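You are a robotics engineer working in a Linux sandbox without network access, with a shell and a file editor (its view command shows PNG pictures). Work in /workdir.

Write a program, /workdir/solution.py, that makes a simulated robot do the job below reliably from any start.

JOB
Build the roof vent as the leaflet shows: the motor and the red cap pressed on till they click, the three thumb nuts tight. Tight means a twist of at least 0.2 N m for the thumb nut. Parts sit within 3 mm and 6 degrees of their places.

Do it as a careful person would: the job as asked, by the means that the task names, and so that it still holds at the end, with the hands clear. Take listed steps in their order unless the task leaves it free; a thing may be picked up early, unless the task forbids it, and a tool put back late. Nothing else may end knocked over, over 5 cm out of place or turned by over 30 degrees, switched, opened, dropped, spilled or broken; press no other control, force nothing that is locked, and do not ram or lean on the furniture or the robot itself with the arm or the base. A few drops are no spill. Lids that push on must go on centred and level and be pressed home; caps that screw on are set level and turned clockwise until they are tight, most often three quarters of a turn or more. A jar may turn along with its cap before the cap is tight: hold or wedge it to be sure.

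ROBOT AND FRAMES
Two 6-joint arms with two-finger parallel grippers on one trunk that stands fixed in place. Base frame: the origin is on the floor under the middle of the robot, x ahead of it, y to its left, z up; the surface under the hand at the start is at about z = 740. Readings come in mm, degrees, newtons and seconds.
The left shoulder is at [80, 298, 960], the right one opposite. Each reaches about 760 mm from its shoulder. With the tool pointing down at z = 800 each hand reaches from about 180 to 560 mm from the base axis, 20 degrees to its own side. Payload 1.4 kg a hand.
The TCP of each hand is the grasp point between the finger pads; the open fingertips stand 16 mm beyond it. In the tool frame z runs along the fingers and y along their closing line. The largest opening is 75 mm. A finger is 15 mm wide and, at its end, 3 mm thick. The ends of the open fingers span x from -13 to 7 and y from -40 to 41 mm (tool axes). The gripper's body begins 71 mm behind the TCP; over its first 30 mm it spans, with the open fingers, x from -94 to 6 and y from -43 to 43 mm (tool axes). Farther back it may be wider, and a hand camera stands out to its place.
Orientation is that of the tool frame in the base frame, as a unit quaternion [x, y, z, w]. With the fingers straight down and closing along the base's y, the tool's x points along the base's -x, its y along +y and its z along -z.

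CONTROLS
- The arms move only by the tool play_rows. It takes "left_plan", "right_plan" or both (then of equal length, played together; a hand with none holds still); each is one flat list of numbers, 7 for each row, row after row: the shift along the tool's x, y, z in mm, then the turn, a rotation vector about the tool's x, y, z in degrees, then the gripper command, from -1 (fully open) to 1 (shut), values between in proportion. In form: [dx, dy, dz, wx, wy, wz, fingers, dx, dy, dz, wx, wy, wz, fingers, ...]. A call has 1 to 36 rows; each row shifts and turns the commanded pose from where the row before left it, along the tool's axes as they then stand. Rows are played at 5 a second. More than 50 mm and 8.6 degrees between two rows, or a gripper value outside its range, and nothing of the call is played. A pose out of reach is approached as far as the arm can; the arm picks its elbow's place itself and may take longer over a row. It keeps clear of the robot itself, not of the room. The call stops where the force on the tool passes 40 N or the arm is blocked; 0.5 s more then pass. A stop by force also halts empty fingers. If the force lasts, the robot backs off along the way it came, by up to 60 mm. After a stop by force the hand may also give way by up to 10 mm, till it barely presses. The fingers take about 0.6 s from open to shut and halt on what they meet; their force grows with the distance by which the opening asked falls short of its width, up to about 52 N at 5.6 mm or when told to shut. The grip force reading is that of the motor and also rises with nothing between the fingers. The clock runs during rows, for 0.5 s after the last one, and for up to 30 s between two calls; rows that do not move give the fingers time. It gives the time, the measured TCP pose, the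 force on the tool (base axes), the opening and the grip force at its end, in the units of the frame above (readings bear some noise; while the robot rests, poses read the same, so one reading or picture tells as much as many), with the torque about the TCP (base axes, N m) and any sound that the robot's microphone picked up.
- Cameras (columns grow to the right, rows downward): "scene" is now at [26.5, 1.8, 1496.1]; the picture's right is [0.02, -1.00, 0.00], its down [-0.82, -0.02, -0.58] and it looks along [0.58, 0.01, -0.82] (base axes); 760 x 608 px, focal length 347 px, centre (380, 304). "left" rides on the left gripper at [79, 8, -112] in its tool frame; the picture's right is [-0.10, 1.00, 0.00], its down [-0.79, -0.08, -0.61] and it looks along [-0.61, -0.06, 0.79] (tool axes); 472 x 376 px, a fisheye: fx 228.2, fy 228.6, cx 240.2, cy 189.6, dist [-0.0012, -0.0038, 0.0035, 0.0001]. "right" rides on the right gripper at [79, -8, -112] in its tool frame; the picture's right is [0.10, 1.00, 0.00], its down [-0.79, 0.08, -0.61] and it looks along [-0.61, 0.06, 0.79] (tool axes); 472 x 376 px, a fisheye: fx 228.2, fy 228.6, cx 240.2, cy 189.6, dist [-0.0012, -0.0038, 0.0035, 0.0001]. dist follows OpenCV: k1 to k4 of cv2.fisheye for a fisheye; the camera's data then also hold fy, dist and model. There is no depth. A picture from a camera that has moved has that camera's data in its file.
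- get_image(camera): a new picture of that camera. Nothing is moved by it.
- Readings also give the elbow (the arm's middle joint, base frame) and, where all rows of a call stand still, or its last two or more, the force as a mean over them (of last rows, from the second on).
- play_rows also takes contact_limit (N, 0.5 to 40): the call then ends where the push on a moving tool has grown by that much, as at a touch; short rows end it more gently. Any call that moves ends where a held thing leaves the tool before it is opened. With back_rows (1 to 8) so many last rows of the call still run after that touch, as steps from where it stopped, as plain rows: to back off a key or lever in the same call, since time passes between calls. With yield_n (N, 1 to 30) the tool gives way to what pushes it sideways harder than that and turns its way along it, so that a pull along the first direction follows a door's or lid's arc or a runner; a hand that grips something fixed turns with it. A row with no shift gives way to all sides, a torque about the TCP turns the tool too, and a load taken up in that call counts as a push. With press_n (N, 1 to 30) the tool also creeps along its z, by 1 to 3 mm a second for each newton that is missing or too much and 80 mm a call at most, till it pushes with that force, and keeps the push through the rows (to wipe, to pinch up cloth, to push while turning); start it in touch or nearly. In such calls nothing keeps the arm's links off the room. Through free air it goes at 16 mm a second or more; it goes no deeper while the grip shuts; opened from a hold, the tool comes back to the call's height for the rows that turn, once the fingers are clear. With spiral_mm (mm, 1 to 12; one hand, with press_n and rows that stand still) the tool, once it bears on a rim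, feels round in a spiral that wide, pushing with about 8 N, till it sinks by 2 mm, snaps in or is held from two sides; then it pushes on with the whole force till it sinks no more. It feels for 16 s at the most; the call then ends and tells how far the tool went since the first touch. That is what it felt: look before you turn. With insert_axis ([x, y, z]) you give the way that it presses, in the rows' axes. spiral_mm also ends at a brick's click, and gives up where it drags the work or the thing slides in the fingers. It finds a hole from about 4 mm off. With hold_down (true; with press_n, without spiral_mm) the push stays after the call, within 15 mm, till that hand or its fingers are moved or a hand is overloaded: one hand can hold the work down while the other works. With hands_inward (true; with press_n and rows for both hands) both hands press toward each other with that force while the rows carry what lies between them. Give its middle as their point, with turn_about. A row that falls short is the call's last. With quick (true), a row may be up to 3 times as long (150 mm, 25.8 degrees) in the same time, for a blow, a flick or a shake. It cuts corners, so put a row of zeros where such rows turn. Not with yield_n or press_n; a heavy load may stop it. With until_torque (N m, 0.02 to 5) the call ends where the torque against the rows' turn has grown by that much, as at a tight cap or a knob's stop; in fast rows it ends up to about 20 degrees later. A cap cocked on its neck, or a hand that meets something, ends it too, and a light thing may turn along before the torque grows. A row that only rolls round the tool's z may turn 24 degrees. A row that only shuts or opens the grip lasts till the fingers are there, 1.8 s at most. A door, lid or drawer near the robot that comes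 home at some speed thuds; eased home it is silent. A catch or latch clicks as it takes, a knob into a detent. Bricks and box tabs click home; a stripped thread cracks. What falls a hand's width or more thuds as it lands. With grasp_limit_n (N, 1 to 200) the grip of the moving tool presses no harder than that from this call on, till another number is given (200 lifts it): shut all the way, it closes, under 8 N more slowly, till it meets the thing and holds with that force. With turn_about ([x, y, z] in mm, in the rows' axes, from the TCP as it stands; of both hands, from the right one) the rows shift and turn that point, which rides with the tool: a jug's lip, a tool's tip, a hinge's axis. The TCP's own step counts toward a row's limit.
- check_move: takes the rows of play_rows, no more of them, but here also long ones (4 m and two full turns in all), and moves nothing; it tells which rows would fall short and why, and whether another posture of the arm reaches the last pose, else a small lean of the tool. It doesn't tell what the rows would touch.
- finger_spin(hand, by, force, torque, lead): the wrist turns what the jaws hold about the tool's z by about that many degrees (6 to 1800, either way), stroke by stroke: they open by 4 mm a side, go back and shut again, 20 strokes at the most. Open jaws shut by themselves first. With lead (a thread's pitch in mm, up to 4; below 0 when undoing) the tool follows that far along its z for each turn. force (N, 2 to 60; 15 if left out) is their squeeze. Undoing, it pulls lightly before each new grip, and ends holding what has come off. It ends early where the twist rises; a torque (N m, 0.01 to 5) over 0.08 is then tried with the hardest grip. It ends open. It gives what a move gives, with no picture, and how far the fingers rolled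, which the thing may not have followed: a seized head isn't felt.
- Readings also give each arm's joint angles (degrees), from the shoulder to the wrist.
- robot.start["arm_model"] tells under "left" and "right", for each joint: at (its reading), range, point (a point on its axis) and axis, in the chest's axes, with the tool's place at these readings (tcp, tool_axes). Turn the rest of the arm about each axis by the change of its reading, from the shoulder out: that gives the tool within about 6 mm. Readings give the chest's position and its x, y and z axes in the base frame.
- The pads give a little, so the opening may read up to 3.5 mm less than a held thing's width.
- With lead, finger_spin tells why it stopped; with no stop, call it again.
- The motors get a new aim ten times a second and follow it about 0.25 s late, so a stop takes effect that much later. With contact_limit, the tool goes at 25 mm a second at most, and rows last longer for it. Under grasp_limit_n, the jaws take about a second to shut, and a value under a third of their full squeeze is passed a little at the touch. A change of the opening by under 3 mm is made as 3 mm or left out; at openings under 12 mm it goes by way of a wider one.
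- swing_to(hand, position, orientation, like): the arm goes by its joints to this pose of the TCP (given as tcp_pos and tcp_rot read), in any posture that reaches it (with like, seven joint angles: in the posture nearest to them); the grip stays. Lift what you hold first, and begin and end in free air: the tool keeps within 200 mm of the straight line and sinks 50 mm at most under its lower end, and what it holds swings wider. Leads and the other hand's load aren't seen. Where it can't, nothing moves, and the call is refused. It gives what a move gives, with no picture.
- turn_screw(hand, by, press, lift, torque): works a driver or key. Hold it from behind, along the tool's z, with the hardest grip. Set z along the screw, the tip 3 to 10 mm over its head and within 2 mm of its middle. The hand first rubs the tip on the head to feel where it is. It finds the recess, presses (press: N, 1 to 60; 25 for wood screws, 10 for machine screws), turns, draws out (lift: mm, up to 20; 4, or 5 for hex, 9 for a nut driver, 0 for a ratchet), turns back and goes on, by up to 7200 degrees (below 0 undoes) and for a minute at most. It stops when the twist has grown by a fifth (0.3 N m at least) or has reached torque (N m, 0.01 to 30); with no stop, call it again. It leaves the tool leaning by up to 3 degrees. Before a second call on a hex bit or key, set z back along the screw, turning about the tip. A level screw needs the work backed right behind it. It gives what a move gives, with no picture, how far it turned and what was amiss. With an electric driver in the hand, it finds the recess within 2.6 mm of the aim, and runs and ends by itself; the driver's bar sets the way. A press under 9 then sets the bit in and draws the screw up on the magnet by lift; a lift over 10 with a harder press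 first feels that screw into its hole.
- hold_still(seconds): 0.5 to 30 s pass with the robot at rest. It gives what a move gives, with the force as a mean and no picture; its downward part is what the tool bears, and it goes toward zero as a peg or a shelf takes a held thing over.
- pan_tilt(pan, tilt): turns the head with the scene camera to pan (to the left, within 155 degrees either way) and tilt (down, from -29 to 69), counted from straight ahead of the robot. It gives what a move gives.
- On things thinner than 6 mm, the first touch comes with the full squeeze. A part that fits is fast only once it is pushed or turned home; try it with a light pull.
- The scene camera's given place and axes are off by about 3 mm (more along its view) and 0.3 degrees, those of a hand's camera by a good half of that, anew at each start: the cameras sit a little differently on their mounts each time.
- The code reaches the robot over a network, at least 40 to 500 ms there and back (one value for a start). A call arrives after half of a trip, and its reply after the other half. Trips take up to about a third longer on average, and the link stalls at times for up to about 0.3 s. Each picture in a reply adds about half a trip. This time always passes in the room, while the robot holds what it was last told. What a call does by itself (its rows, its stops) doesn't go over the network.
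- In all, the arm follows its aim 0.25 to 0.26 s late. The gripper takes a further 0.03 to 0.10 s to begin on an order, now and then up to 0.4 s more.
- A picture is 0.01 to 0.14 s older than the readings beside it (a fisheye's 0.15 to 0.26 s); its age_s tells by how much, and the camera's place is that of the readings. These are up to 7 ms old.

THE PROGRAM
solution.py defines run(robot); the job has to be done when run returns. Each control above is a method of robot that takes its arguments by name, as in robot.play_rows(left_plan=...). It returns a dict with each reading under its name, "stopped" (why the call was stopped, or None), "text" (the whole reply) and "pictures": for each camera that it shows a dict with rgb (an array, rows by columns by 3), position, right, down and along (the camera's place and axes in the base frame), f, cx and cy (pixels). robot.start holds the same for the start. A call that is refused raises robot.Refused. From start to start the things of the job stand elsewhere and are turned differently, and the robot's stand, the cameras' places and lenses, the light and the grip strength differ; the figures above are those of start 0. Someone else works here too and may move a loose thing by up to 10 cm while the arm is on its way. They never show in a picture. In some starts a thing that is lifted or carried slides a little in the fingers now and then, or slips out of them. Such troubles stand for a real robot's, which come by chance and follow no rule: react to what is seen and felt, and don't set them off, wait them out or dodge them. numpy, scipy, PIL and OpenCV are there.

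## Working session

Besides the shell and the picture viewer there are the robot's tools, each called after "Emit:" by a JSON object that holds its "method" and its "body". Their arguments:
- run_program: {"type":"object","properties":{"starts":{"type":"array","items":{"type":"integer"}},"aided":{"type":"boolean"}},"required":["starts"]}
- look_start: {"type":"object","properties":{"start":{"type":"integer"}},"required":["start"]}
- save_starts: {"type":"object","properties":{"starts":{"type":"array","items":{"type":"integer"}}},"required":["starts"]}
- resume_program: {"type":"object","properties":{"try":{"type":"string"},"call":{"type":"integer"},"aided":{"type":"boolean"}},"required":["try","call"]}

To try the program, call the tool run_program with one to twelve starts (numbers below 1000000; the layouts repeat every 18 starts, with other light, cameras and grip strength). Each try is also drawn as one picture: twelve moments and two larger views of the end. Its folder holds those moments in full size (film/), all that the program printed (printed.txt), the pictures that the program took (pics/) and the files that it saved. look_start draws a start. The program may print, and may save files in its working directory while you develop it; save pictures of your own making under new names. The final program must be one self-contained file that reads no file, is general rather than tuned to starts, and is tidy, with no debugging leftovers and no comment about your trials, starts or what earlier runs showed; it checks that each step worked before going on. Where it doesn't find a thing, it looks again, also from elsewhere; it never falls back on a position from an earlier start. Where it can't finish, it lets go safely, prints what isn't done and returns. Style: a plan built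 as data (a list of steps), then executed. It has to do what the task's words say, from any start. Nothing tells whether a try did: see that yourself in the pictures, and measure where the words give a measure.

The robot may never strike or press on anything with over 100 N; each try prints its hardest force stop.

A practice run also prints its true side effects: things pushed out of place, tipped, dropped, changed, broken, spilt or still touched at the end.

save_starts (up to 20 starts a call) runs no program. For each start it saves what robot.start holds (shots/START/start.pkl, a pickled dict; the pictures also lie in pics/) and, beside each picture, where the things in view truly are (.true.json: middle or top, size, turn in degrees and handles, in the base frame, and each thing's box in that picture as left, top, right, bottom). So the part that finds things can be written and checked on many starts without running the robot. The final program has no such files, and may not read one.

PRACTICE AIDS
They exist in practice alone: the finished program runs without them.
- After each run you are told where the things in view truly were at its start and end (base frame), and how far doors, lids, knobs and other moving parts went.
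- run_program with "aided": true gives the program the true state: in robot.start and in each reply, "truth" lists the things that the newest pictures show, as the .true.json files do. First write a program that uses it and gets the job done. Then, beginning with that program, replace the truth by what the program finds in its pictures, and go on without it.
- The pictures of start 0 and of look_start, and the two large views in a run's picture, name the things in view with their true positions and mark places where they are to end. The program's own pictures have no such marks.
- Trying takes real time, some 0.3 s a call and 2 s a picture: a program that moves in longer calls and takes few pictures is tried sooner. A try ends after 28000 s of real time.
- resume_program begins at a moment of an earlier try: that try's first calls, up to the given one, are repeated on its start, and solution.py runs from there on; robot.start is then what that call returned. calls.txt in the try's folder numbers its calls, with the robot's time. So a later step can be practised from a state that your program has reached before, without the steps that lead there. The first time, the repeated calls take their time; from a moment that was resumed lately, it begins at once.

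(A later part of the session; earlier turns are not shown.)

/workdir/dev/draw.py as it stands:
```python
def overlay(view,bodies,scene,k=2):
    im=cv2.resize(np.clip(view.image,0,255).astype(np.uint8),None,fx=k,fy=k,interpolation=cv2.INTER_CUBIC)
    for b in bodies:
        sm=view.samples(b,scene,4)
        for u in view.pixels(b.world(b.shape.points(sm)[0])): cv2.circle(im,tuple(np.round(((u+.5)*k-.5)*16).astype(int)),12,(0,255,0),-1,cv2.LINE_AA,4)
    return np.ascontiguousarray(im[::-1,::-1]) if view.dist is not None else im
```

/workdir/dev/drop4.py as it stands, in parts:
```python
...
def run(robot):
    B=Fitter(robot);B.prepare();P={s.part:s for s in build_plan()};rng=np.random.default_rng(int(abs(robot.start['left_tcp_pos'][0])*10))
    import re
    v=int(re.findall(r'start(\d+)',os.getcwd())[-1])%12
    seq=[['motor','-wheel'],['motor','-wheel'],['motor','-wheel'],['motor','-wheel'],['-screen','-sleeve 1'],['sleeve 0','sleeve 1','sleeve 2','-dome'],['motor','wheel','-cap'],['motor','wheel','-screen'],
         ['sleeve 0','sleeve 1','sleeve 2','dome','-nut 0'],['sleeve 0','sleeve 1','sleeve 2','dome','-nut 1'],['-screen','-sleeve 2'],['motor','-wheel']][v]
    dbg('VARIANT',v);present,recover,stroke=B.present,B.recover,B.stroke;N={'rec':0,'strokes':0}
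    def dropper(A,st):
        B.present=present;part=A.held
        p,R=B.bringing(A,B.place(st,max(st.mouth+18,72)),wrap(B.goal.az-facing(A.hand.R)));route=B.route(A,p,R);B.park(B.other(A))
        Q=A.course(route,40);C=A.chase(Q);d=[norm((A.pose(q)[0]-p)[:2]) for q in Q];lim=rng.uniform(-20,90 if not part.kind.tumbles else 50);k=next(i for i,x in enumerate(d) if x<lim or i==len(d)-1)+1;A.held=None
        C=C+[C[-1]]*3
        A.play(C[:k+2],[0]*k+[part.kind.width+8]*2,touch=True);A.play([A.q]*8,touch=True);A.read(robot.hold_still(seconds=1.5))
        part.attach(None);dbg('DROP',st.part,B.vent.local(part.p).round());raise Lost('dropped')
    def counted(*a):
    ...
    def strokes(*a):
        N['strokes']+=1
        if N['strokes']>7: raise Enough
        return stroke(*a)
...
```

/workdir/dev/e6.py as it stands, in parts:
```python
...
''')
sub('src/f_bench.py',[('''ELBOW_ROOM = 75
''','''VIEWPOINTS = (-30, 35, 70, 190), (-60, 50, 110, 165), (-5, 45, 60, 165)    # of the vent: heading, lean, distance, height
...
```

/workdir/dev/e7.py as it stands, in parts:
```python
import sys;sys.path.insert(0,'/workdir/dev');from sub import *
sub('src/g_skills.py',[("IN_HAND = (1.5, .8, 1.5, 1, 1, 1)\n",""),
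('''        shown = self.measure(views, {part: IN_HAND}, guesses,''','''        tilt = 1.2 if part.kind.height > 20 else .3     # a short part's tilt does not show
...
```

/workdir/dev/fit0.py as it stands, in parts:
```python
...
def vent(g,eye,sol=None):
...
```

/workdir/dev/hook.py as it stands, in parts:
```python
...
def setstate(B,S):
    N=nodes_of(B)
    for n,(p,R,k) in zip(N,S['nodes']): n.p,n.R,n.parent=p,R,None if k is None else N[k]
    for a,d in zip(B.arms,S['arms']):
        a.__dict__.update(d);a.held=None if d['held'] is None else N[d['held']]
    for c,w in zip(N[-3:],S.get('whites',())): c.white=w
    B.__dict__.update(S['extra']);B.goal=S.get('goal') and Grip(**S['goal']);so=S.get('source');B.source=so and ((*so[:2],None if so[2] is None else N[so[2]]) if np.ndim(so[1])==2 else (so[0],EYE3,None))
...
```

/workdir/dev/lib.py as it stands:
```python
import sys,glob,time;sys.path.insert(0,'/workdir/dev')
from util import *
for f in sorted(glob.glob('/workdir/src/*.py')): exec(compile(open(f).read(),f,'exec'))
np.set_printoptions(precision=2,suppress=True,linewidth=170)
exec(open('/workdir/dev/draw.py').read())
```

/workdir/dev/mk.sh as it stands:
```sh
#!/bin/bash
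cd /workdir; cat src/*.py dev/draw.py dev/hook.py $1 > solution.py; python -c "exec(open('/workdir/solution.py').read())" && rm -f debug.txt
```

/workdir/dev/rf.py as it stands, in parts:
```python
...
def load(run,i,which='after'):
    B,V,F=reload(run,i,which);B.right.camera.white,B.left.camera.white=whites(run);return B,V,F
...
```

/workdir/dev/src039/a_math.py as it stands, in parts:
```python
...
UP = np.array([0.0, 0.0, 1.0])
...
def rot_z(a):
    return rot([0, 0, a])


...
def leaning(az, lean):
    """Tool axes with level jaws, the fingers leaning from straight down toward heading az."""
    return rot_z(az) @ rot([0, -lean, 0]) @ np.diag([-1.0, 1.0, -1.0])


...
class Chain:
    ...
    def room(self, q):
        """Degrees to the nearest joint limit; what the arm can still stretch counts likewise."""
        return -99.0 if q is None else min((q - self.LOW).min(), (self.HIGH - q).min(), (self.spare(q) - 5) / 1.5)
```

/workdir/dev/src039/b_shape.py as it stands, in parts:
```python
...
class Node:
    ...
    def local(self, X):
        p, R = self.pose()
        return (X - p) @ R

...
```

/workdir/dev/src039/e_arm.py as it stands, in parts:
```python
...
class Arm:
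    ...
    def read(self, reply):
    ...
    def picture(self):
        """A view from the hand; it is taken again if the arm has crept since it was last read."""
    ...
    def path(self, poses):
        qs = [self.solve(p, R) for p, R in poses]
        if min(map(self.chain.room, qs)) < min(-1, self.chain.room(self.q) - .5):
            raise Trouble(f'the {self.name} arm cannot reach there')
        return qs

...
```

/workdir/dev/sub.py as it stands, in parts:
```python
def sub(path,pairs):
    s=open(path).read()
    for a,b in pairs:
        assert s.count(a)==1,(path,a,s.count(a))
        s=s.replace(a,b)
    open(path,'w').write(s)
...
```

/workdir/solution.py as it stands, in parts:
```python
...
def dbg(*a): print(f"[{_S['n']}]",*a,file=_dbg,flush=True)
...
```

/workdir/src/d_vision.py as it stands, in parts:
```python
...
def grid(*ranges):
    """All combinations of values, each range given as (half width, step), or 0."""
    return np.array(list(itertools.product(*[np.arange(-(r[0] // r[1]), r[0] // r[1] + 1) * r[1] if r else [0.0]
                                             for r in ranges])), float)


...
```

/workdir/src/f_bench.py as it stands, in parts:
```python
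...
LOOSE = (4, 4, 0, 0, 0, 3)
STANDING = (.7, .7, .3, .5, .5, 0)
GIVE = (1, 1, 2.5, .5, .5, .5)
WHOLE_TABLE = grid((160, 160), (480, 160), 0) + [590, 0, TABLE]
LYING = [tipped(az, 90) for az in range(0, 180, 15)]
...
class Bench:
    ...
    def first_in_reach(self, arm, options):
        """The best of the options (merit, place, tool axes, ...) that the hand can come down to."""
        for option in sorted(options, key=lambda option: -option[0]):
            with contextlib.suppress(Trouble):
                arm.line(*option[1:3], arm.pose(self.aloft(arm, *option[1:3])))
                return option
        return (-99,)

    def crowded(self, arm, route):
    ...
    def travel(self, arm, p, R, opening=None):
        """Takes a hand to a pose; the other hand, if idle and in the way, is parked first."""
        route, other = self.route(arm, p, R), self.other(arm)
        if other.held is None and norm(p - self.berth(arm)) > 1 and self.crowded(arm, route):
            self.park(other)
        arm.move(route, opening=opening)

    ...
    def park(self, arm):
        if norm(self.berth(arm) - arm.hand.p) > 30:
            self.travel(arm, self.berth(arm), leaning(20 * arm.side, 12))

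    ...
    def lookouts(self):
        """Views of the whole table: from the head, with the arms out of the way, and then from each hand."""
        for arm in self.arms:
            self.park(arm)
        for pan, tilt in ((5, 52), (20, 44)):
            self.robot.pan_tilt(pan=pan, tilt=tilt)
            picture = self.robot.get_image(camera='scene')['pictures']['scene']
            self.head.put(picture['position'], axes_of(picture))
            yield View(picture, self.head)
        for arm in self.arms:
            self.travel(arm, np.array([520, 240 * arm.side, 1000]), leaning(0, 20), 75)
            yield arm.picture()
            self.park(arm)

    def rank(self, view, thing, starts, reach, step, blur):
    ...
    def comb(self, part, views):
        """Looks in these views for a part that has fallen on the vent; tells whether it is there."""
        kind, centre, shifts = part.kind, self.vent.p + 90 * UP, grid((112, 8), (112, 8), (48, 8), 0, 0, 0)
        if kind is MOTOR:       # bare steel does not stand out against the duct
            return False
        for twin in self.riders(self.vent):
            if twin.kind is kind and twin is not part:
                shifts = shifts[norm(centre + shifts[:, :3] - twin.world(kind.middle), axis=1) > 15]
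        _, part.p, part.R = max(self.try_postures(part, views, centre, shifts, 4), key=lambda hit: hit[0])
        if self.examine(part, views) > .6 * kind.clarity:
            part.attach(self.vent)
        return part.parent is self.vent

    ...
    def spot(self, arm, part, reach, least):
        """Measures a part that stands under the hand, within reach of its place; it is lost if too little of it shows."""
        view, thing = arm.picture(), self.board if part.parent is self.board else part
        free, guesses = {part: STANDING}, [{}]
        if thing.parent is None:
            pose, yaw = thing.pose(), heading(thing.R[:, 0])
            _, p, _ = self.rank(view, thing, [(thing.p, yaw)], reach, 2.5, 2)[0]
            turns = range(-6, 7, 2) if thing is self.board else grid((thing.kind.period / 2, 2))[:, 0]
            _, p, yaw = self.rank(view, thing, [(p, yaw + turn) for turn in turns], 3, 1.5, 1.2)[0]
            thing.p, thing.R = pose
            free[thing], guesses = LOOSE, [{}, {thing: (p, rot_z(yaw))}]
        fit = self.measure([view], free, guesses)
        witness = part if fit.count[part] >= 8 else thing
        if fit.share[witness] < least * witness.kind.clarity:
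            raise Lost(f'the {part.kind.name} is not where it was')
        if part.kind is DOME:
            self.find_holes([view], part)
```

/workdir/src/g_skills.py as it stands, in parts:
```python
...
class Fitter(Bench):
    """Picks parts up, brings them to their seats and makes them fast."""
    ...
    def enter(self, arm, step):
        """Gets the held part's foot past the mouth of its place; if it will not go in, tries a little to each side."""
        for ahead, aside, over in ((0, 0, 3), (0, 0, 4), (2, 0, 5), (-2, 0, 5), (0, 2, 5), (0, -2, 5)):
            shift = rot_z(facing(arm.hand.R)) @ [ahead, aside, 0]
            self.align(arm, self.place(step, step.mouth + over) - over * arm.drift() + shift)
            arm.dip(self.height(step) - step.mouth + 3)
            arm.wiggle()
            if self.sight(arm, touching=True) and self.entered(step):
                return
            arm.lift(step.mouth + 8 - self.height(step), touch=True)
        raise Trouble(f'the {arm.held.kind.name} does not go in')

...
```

```bash
cd /workdir && bash dev/lg.sh 040_start258 'pulse' | grep -n -B8 -A3 "RECOVER" | cut -c1-200 | tail -60; cat dev/za.py | head -40; sed -n 1,22p src/a_math.py; sed -n 92,151p src/a_math.py
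```

```text
61-[46] SNAP wheel t 109.2
62-[46] grips l 25 [(3, 49, 1), (-42, 49, 1)]
63-[46] grips r -91 [(-8, 43, 1), (30, 43, 1)]
64-[47] move l to [631 201 902] err [1.2 0.6 -1.3] eq [-0 -0 0.5 -0.8 0.1 -0.1] F [-3 0 -1] gap 74.8
65-[48] M14 l[-3 -0.2 -1][-0.1 0.3 -0.5] wheel[2.9 0.4 0][0 0 -0.7] 0.63/214 vent 0.92/190 g2
66-[48] grips l 19 [(-45, 49, 1), (-42, 49, 1)]
67-[49] move l to [661 208 797] err [6.5 -0.3 16] eq [-0 -0.8 -1.1 0 -0 0] F [1 0 0] gap 74.8
68-[50] M15 l[-0.7 -1 1.3][-0 -0.3 -0.4] wheel[5 -0.6 0][0 0 -0.3] 0.52/267 vent 0.67/273 g2
69:[50] RECOVER wheel Trouble('the fan wheel is hard to reach from this side') ['carry_out', 'install', 'fetch']
70-[50] SNAP rec50 t 121.0
71-[50] grips l 7 [(27, 52, 1), (-42, 52, 1)]
72-[50] grips r -91 [(-8, 43, 1), (30, 43, 1)]
--
111-[82] M24 l[-0.4 -0.9 1.3][-0.3 -0.1 -0] cap[0.1 0 0][-0 0 -0] 1.00/15 parts board[2.1 -1.4 0][0 0 -0.1] 0.86/139 vent 0.86/77 g2
112-[83] move l to [481 332 773] err [1.3 -0.8 1] eq [0 -0 -0.2 -0.1 -0.2 0] F [1 0 0] gap 43.8
113-[84] M25 l[-0.2 -0.3 0.8][0 -0.1 -0.1] cap[-0 -0 -0][0 -0 0] 0.81/16 parts board[-0.1 0.4 0][0 0 -0.1] 0.84/122 vent 0.33/117 g2
114-[85] trim True 1 [-0.7 -0.1 1.2] [0.3 0.2 0.2]
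115-[86] jaws (0, 40, 7) gap 17.7 grip 35.1 F [-1 0 0]
116-[87] move l to [480 332 796] err [-0 0.6 0.5] eq [-0.1 -0.1 0 0.1 0 0] F [0 1 -1] gap 17.7
117-[88] move r to [240 -450 1000] err [-0.6 -0.1 1.4] eq [-0.1 0 -0.3 0.4 -0.1 -0.2] F [0 0 0] gap 75.1
118-[91] DROP cap [1 -0 138]
119:[91] RECOVER cap Lost('dropped') ['carry_out', 'install', 'dropper']
120-[91] SNAP rec91 t 207.5
121-[92] jaws (37.8,) gap 37.7 grip 0.0 F [-2 1 0]
122-[93] move l to [519 33 930] err [0.4 0.9 0.3] eq [-0.1 -0.1 0.1 -0.1 0.2 0] F [0 1 0] gap 37.7
--
136-[106] INSPECT cap False [0 82.5] seat 85.5 TRUE [531 57 65] y153 t87 f52
137-[107] move r to [240 -450 1000] err [-1.1 0.8 -0.4] eq [-0 0 0.1 0.3 0 0.1] F [0 0 -1] gap 75.1
138-[109] GLIMPSE cap [432 -150 740] 0.00
139-[109] GLIMPSE cap [232 -558 740] 0.00
140-[109] GLIMPSE cap [352 -558 740] 0.00
141-[111] GLIMPSE cap [432 -150 740] 0.00
142-[111] GLIMPSE cap [232 -558 740] 0.00
143-[111] GLIMPSE cap [352 -558 740] 0.00
144:[111] RECOVER cap Trouble('the left arm cannot reach there') ['carry_out', 'counted', 'recover', 'search', 'find', 'lookouts', 'travel', 'route', 'line', 'path']
145-[111] SNAP rec111 t 249.0
146-[113] move r to [519 -37 930] err [-0.2 -0.5 -0.3] eq [-0 -0 0.1 0 0.1 0.1] F [0 0 -1] gap 75.1
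147-[114] jaws (75,) gap 75.1 grip 0.1 F [-1 0 0]
--
160-[125] INSPECT cap False [0 82.5] seat 85.5 TRUE [531 57 65] y153 t87 f52
161-[126] move l to [240 449 1000] err [-0.7 -0.1 0.1] eq [-0 0.1 -0.1 0.2 0.2 0.3] F [0 0 1] gap 74.8
162-[128] GLIMPSE cap [432 -150 740] 0.00
163-[128] GLIMPSE cap [232 -558 740] 0.00
164-[128] GLIMPSE cap [352 -558 740] 0.00
165-[130] GLIMPSE cap [432 -150 740] 0.00
166-[130] GLIMPSE cap [232 -558 740] 0.00
167-[130] GLIMPSE cap [352 -558 740] 0.00
168:[130] RECOVER cap Trouble('the left arm cannot reach there') ['carry_out', 'counted', 'recover', 'search', 'find', 'lookouts', 'travel', 'route', 'line', 'path']
169-[130] SNAP rec130 t 297.1
170-[131] move r to [519 -37 930] err [0.3 0 -0.3] eq [-0 0 0 -0.1 -0 0.1] F [0 0 1] gap 75.1
171-[132] jaws (75,) gap 75.1 grip 0.0 F [0 -1 1]
exec(open('/workdir/dev/rf.py').read())
import json
def pic(run,name,B,white=None):
    d=json.load(open(f'/workdir/runs/{run}/pics/{name}.json'));d['rgb']=cv2.imread(f'/workdir/runs/{run}/pics/{name}.png')[...,::-1]
    cam=Camera(None,d['position'],axes_of(d));v=View(d,cam)
    if white is not None: cam.white=white
    for blur,reach,step in ((3.5,8,1),(2,1.5,.5)):
        eye,axes=cam.pose();g=grid(0,0,0,(reach,step),(reach,step),(min(reach,6),2*step));g[:,3:]=g[:,3:]@axes.T
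        cam.R=rot(-g[sweep(v,B.riders(B.vent),B.riders(B.vent),eye,g,blur,9).argmax(),3:])@cam.R
    f=Fit([v],B.riders(B.vent),B.riders(B.vent),{cam:(15,15,15,3,3,3)},(14,10,8,6,4,3,2,1.5,1.5));print(name,'vent',round(f.share[B.vent],2))
    return v
if __name__=='__main__':
  for run,names in (('039_start246',['241_left','242_right']),('039_start246',['290_left','291_right'])):
    B=Fitter(Stub);B.vent.put([579.5,0,740],EYE3);W={}
    for n in ('008_right','017_left'):
        v=pic(run,n,B);v.balance(B.vent.world(ring(88,FLANGE)));W[n[4:]]=v.node.white
    print(W)
    for st in build_plan()[:6]: m=B.parts[st.part];m.parent=B.vent;m.p=np.array([*st.axis[:2],st.seat+.5])
    V=[pic(run,n,B,W[n[4:]]) for n in names];m=B.parts['sleeve 1']
    f=Fit(V,[m],B.riders(B.vent),{m:(1,1,1.5,1.5,1.5,2)},(6,4,2.5,1.5,1.5));print(f.share[m],f.count[m],m.p)
    ims=hitmap(f,B,m,420)
    for v in V:
        X=m.world([[0,0,z] for z in (8,16,24,32,40,46)]);c=sample(cv2.GaussianBlur(v.image,(0,0),.6),v.pixels(X)[None])[0]/v.node.white+8
        print(np.c_[np.log(c[:,0]/c[:,1]),np.log(c[:,1]/c[:,2]),np.log(c.mean(1))])
    save('a',tile(ims,2))
"""Builds the roof vent: motor, fan wheel, cap, fly screen, sleeves, dome and thumb nuts.

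The cameras find the parts and the hands by fitting outlines of known shapes to the edges in
their pictures. The arms lean their tools to reach the vent, and are set to a fraction of a
millimetre with short pulses against their joints' friction. Units: mm and degrees.
"""
import contextlib
import itertools
from dataclasses import dataclass

import cv2
import numpy as np
from scipy.ndimage import gaussian_filter1d
from scipy.spatial import ConvexHull, cKDTree
from scipy.spatial.transform import Rotation

TABLE = 740.0
UP = np.array([0.0, 0.0, 1.0])
EYE3 = np.eye(3)
norm = np.linalg.norm


class Chain:
    """Kinematics of one arm (six joints, from the shoulder out)."""
    LOW = np.array([-148.0, -88, 2, -88, 2, -118])
    HIGH = np.array([173.0, 118, 175, 88, 178, 118])
    ZERO = np.array([0.0, 0, 90, 0, 90, 0])
    TOOL = np.array([[0.0, 0, 1], [0, 1, 0], [-1, 0, 0]])

    def __init__(self, side):
        self.side, y = side, 300.0 * side
        self.points = np.array([[60, y, 919], [80, y, 960], [80, y, 1224], [325, y, 1284],
                                [399, y, 1324], [434.3, y, 1284]])
        self.axes = np.array([[0.0, 0, -side], [0, 1, 0], [0, 1, 0], [0, 1, 0], [0, 0, side], [-side, 0, 0]])
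        self.tcp = np.array([565.3, y, 1240])

    def links(self, q):
        """TCP, tool axes, and each joint's place and axis."""
        R, t, points, axes = EYE3, np.zeros(3), [], []
        for axis, point, angle in zip(self.axes, self.points, q - self.ZERO):
            points.append(R @ point + t)
            axes.append(R @ axis)
            turn = rot(axis * angle)
            R, t = R @ turn, t + R @ (point - turn @ point)
        return R @ self.tcp + t, R @ self.TOOL, np.array(points), np.array(axes)

    def fk(self, q):
        return self.links(q)[:2]

    def jacobian(self, q, at=None):
        """Shift of a point (the TCP by default) and turn of the tool for a degree of each joint."""
        p, _, points, axes = self.links(q)
        return np.vstack([np.radians(np.cross(axes, (p if at is None else at) - points)).T, axes.T])

    def ik(self, p, R):
        """Joint angles with the elbow up, or None where the pose is too far away."""
        wrist = p - 44 * R[:, 0] - 166.3 * R[:, 2] - [*self.points[0, :2], 960]
        az = heading(wrist)
        M = rot_z(-az) @ R
        yaw = np.degrees(np.arcsin(np.clip(M[1, 2], -1, 1)))
        pitch = np.arctan2(-M[2, 2], M[0, 2])
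        rest = (rot([0, np.degrees(pitch), 0]) @ rot_z(yaw)).T @ M @ self.TOOL.T
        r = norm(wrist[:2]) - 20 - 74 * np.cos(pitch)
        h = wrist[2] + 74 * np.sin(pitch)
        upper, fore = 264, np.hypot(245, 60)
        c = (r * r + h * h - upper ** 2 - fore ** 2) / (2 * upper * fore)
        if abs(c) > 1:
            return None
        bend = np.arccos(c)
        shoulder = np.degrees(np.arctan2(r, h) - np.arctan2(fore * np.sin(bend), upper + fore * c))
        elbow = np.degrees(bend + np.arctan2(60, 245))
        return np.array([-self.side * az, shoulder, elbow, np.degrees(pitch) - shoulder - elbow + 90,
                         90 + self.side * yaw, -self.side * heading(rest[1:, 1])])

    @staticmethod
    def spare(q):
        """How much farther the arm could stretch."""
        return -99.0 if q is None else max(q[2] - 13.8, 0) ** 2 / 50

    def room(self, q):
        """Degrees to the nearest joint limit; what the arm can still stretch counts likewise."""
        return -99.0 if q is None else min((q - self.LOW).min(), (self.HIGH - q).min(), (self.spare(q) - 5) / 1.5)
```

```bash
cd /workdir && export OMP_NUM_THREADS=1 OPENBLAS_NUM_THREADS=1 && cat dev/rf.py | head -30; cat > dev/ze.py <<'E'
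exec(open('/workdir/dev/rf.py').read())
import glob
for s in (252,254,256,257,258,260,261,263):
    f=sorted(glob.glob(f'/workdir/runs/040_start{s}/snap_*.pkl'))[0]
    B=Fitter(Stub);setstate(B,pickle.load(open(f,'rb')))
    print(s,[[round(a.room(np.array([x,240*a.side,z]),leaning(0,l))) for a in B.arms] for x,z,l in ((520,1000,20),(490,1000,20),(490,980,25),(470,1000,25),(500,1000,30))])
E
python3 dev/ze.py
```

```text
exec(open('/workdir/dev/lib.py').read())
h=open('/workdir/dev/hook.py').read();exec(h[h.index('def nodes_of'):h.index('def snap')]);_S={'n':0}
class Stub:
    start=pickle.load(open('/workdir/shots/0/start.pkl','rb'))
def reload(run,i,which='before'):
    D=pickle.load(open(f'/workdir/runs/{run}/m{i:03d}.pkl','rb'));B=Fitter(Stub);setstate(B,D[which]);N=nodes_of(B);V=[]
    for k,im,f,c,d in D['views']:
        v=View(dict(rgb=im,f=1,cx=0,cy=0),N[k]);v.f,v.centre,v.dist=f,c,d;V.append(v)
    return B,V,{N[k]:s for k,s in D['free'].items()}
def crop(v,B,X,w=50,k=6,bodies=None):
    im=overlay(v,bodies or B.things(),B.scene(),k);u=(np.array(v.image.shape[1::-1])-1-v.pixels(X)) if v.dist is not None else v.pixels(X);u=(u.clip(0,np.array(v.image.shape[1::-1])-1)*k).astype(int);W=w*k
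    return np.pad(im,((W,W),(W,W),(0,0)))[u[1]:u[1]+2*W,u[0]:u[0]+2*W]
import re,functools,os
@functools.cache
def whites(run):
    out=[]
    for i in (1,4):
        B,V,F=reload(run,i,'after');V[0].balance(B.vent.world(ring(88,FLANGE)));out.append(V[0].node.white)
    return out
def load(run,i,which='after'):
    B,V,F=reload(run,i,which);B.right.camera.white,B.left.camera.white=whites(run);return B,V,F
def cases(pattern='024_start1*'):
    """(run,i,stage,part,clean): clean until the step's first SLID or RECOVER"""
    for run in sorted(glob.glob('/workdir/runs/'+pattern)):
        run=run.split('/')[-1];L=open(f'/workdir/runs/{run}/debug.txt').read().split('\n');part=None;k=0
        for j,l in enumerate(L):
            if ' STEP ' in l: part=l.split('STEP ')[1];clean=True;k=0
            if 'RECOVER' in l or 'SLID' in L[min(j+1,len(L)-1)]: clean=False
            m=re.search(r'\] M(\d+) ',l)
            if m and part:
252 [[11, 14], [20, 22], [33, 35], [30, 32], [36, 38]]
254 [[17, 6], [23, 15], [36, 29], [33, 26], [39, 32]]
256 [[20, 14], [24, 20], [36, 33], [33, 30], [39, 36]]
257 [[13, 15], [20, 22], [34, 35], [31, 32], [37, 38]]
258 [[-99, 12], [6, 19], [22, 33], [20, 30], [25, 36]]
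260 [[20, 19], [25, 23], [37, 36], [34, 33], [40, 39]]
261 [[24, 25], [27, 29], [40, 41], [36, 37], [42, 43]]
263 [[22, 3], [26, 13], [38, 27], [35, 24], [41, 30]]
```

```bash
cd /workdir && sed -n 134,139p src/d_vision.py && python3 - <<'E'
import sys;sys.path.insert(0,'dev')
from sub import sub
sub('src/f_bench.py',[
("""            self.travel(arm, np.array([520, 240 * arm.side, 1000]), leaning(0, 20), 75)
            yield arm.picture()
            self.park(arm)
""","""            with contextlib.suppress(Trouble):
                self.travel(arm, np.array([470, 240 * arm.side, 1000]), leaning(0, 25), 75)
                yield arm.picture()
            self.park(arm)
"""),
("""        kind, centre, shifts = part.kind, self.vent.p + 90 * UP, grid((112, 8), (112, 8), (48, 8), 0, 0, 0)
""","""        kind, centre, reach = part.kind, self.vent.p + 90 * UP, 112 if part.kind.tumbles else 144
        shifts = grid((reach, 8), (reach, 8), (48, 8), 0, 0, 0)
"""),
("""STANDING = (.7, .7, .3, .5, .5, 0)
""","""STANDING = (.7, .7, .3, .5, .5, 0)
ALONE = (2, 2, 2, 0, 0, 0)      # a small part on the table: seen from low down, a wrong height would pass for distance
"""),
("""free[thing], guesses = LOOSE, [{}, {thing: (p, rot_z(yaw))}]""","""free[thing], guesses = ALONE if thing.kind.tumbles else LOOSE, [{}, {thing: (p, rot_z(yaw))}]"""),
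])
sub('src/g_skills.py',[
("""((0, 0, 3), (0, 0, 4), (2, 0, 5), (-2, 0, 5), (0, 2, 5), (0, -2, 5))""","""((0, 0, 3), (0, 0, 4), (2, 0, 5), (-2, 0, 5), (0, 2, 5), (0, -2, 5), (-4, 0, 5), (4, 0, 5))"""),
])
E
export OMP_NUM_THREADS=1 OPENBLAS_NUM_THREADS=1
cat > dev/zf.py <<'E'
exec(open('/workdir/dev/rf.py').read())
for run,ms,name in (('040_start260',(52,53,54),'nut 0'),('040_start261',(56,57,58),'nut 1'),('040_start261',(72,73,74),'nut 1')):
  for mode in ('old','new'):
    ALONE=LOOSE if mode=='old' else (2,2,2,0,0,0)
    p=None
    for i in ms:
        B,V,F=load(run,i,'before');m=B.parts[name];A=next(a for a in B.arms if a.camera is V[0].node)
        if p is not None: m.p=p
        p0=m.p.copy();A.picture=lambda:V[0]
        try: B.spot(A,m,40 if i==ms[0] else 12,.3)
        except Lost as e: print(e)
        p=m.p.copy();print(run,mode,i,p.round(1),(p-p0).round(1),'in tool',A.hand.local(p).round(1))
E
python3 dev/zf.py
```

```text
def grid(*ranges):
    """All combinations of values, each range given as (half width, step), or 0."""
    return np.array(list(itertools.product(*[np.arange(-(r[0] // r[1]), r[0] // r[1] + 1) * r[1] if r else [0.0]
                                             for r in ranges])), float)


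040_start260 old 52 [372.4  68.9 740.5] [ 3.7 -2.3  0. ] in tool [ 78.5   0.7 172.2]
040_start260 old 53 [366.6  74.9 740.5] [-5.8  6.   0. ] in tool [36.8  0.6 29.4]
040_start260 old 54 [362.6  78.7 740.5] [-4.1  3.8  0. ] in tool [14.9 -0.1 15.1]
040_start260 new 52 [369.3  71.8 740.6] [0.5 0.6 0. ] in tool [ 81.9   1.2 169.7]
040_start260 new 53 [368.8  72.8 739.2] [-0.4  1.  -1.4] in tool [35.8  0.2 32.8]
040_start260 new 54 [368.6  71.4 738.7] [-0.3 -1.4 -0.4] in tool [ 9.9 -2.6 23.8]
040_start261 old 56 [351.3 144.  740. ] [-0.3  0.5  0. ] in tool [ 84.7  -0.7 171.4]
040_start261 old 57 [350.2 144.6 740. ] [-1.1  0.6  0. ] in tool [29.7  0.9 37.7]
040_start261 old 58 [348.1 147.2 740. ] [-2.1  2.6  0. ] in tool [12.3  1.6 18.9]
040_start261 new 56 [351.4 143.9 739.8] [-0.2  0.4 -0.1] in tool [ 84.7  -0.8 171.5]
040_start261 new 57 [351.1 143.7 739.3] [-0.3 -0.2 -0.5] in tool [29.3  0.8 39.1]
040_start261 new 58 [351.2 143.8 738.8] [ 0.1  0.1 -0.5] in tool [ 9.9  1.  23.2]
040_start261 old 72 [351.4 145.1 739.7] [ 2.4 -1.5  0. ] in tool [ 78.4   3.  171.9]
040_start261 old 73 [351.  146.9 739.7] [-0.4  1.7  0. ] in tool [35.1 -0.7 36.5]
040_start261 old 74 [350.6 146.4 739.7] [-0.4 -0.4  0. ] in tool [12.8 -1.6 20.6]
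040_start261 new 72 [350.9 146.  741. ] [ 1.9 -0.7  1.3] in tool [ 78.5   3.  170.4]
040_start261 new 73 [351.3 146.3 739.4] [ 0.4  0.3 -1.6] in tool [34.9 -0.8 37.2]
040_start261 new 74 [350.9 146.  739.6] [-0.4 -0.3  0.2] in tool [12.5 -1.6 21.1]
```

```bash
cd /workdir; for r in $(ls runs | sed 's/_.*//' | sort -u | tail -20); do n=$(ls -d runs/${r}_* | wc -l); echo "$r n=$n built=$(cat runs/${r}_*/printed.txt 2>/dev/null | grep -c 'is built')"; done; grep -h "slipped" runs/0[2-3]*/printed.txt | sort | uniq -c; grep -l "slipped" runs/0[2-3]*/printed.txt
```

```text
021 n=1 built=0
022 n=1 built=0
023 n=1 built=0
024 n=12 built=0
025 n=12 built=1
026 n=3 built=0
027 n=3 built=0
028 n=12 built=10
029 n=12 built=12
030 n=1 built=0
031 n=12 built=10
032 n=1 built=0
033 n=10 built=0
034 n=6 built=0
035 n=12 built=12
036 n=12 built=11
037 n=12 built=0
038 n=12 built=0
039 n=12 built=11
040 n=12 built=0
      1 dome: the dome slipped out of the fingers; trying again
      1 motor: the motor slipped out of the fingers; trying again
      2 nut 0: the thumb nut slipped out of the fingers; trying again
      2 nut 1: the thumb nut slipped out of the fingers; trying again
      2 sleeve 1: the sleeve slipped out of the fingers; trying again
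      1 wheel: the fan wheel slipped out of the fingers; trying again
runs/029_start140/printed.txt
runs/031_start147/printed.txt
runs/031_start148/printed.txt
runs/031_start168/printed.txt
runs/035_start193/printed.txt
runs/035_start197/printed.txt
runs/036_start200/printed.txt
runs/038_start232/printed.txt
```

```bash
cd /workdir && for f in $(grep -l "slipped" runs/0[2-3]*/printed.txt); do echo "== $f"; grep -v "held against" $f | cut -c1-140; done; for r in 028 031 036; do for f in runs/${r}_*/printed.txt; do grep -q "is built" $f || { echo "## $f"; grep -v "held against" $f | tail -3 | cut -c1-160; }; done; done
```

```text
== runs/029_start140/printed.txt
nut 0: the thumb nut slipped out of the fingers; trying again
The roof vent is built.
== runs/031_start147/printed.txt
sleeve 1: the sleeve slipped out of the fingers; trying again
The roof vent is built.
== runs/031_start148/printed.txt
sleeve 1: the sleeve slipped out of the fingers; trying again
The roof vent is built.
== runs/031_start168/printed.txt
wheel: the left arm cannot reach there; trying again
nut 1: the thumb nut slipped out of the fingers; trying again
nut 1: no hand reaches both the thumb nut and its seat; trying again
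nut 1: no hand reaches both the thumb nut and its seat; trying again
nut 1: no hand reaches both the thumb nut and its seat; trying again
nut 1: no hand reaches both the thumb nut and its seat; trying again
nut 1: no hand reaches both the thumb nut and its seat; trying again
nut 1: no hand reaches both the thumb nut and its seat; trying again
Stopped: no hand reaches both the thumb nut and its seat. Not done: nut 1, nut 2.
== runs/035_start193/printed.txt
nut 0: the nut does not catch on its stud; trying again
nut 1: the thumb nut slipped out of the fingers; trying again
The roof vent is built.
== runs/035_start197/printed.txt
dome: the dome slipped out of the fingers; trying again
nut 0: the thumb nut slipped out of the fingers; trying again
The roof vent is built.
== runs/036_start200/printed.txt
wheel: the fan wheel slipped out of the fingers; trying again
wheel: the fan wheel is nowhere to be seen; trying again
wheel: the fan wheel is nowhere to be seen; trying again
wheel: the fan wheel is nowhere to be seen; trying again
wheel: the fan wheel is nowhere to be seen; trying again
wheel: the fan wheel is nowhere to be seen; trying again
wheel: the fan wheel is nowhere to be seen; trying again
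Stopped: the fan wheel is nowhere to be seen. Not done: wheel, cap, screen, sleeve 0, sleeve 1, sleeve 2, dome, nut 0, nut 1, nut 2.
== runs/038_start232/printed.txt
motor: the motor slipped out of the fingers; trying again
## runs/028_start127/printed.txt
nut 0: the left arm cannot reach there; trying again
nut 0: the left arm cannot reach there; trying again
Stopped: the left arm cannot reach there. Not done: nut 0, nut 1, nut 2.
## runs/028_start135/printed.txt
nut 0: the nut does not show on its stud; trying again
nut 0: the nut does not show on its stud; trying again
Stopped: the nut does not show on its stud. Not done: nut 0, nut 1, nut 2.
## runs/031_start146/printed.txt
nut 0: the thumb nut is nowhere to be seen; trying again
nut 0: the thumb nut is nowhere to be seen; trying again
Stopped: the thumb nut is nowhere to be seen. Not done: nut 0, nut 1, nut 2.
## runs/031_start168/printed.txt
nut 1: no hand reaches both the thumb nut and its seat; trying again
nut 1: no hand reaches both the thumb nut and its seat; trying again
Stopped: no hand reaches both the thumb nut and its seat. Not done: nut 1, nut 2.
## runs/036_start200/printed.txt
wheel: the fan wheel is nowhere to be seen; trying again
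wheel: the fan wheel is nowhere to be seen; trying again
Stopped: the fan wheel is nowhere to be seen. Not done: wheel, cap, screen, sleeve 0, sleeve 1, sleeve 2, dome, nut 0, nut 1, nut 2.
```

```bash
cd /workdir && python3 - <<'E'
s=open('dev/drop4.py').read()
a=s.index("    seq=[");b=s.index("    dbg('VARIANT'")
s=s[:a]+"""    base=['sleeve 0','sleeve 1','sleeve 2','dome']
    seq=[['motor','wheel','-cap'],base+['-nut 0'],base+['-nut 1'],base+['-nut 2'],base+['-nut 0'],['sleeve 0','sleeve 1','sleeve 2','-dome'],['screen','-sleeve 0'],['-motor'],['motor','wheel','-cap'],base+['-nut 1'],['sleeve 0','sleeve 1','sleeve 2','-dome'],['screen','-sleeve 2']][v]
"""+s[b:]
s=s.replace("N['strokes']>7","N['strokes']>3").replace("rng.uniform(-20,90 if not part.kind.tumbles else 50)","rng.uniform(0,160)")
open('dev/drop5.py','w').write(s)
E
bash dev/mk.sh dev/drop5.py && python3 -m py_compile solution.py && echo ok
```

```text
ok
```

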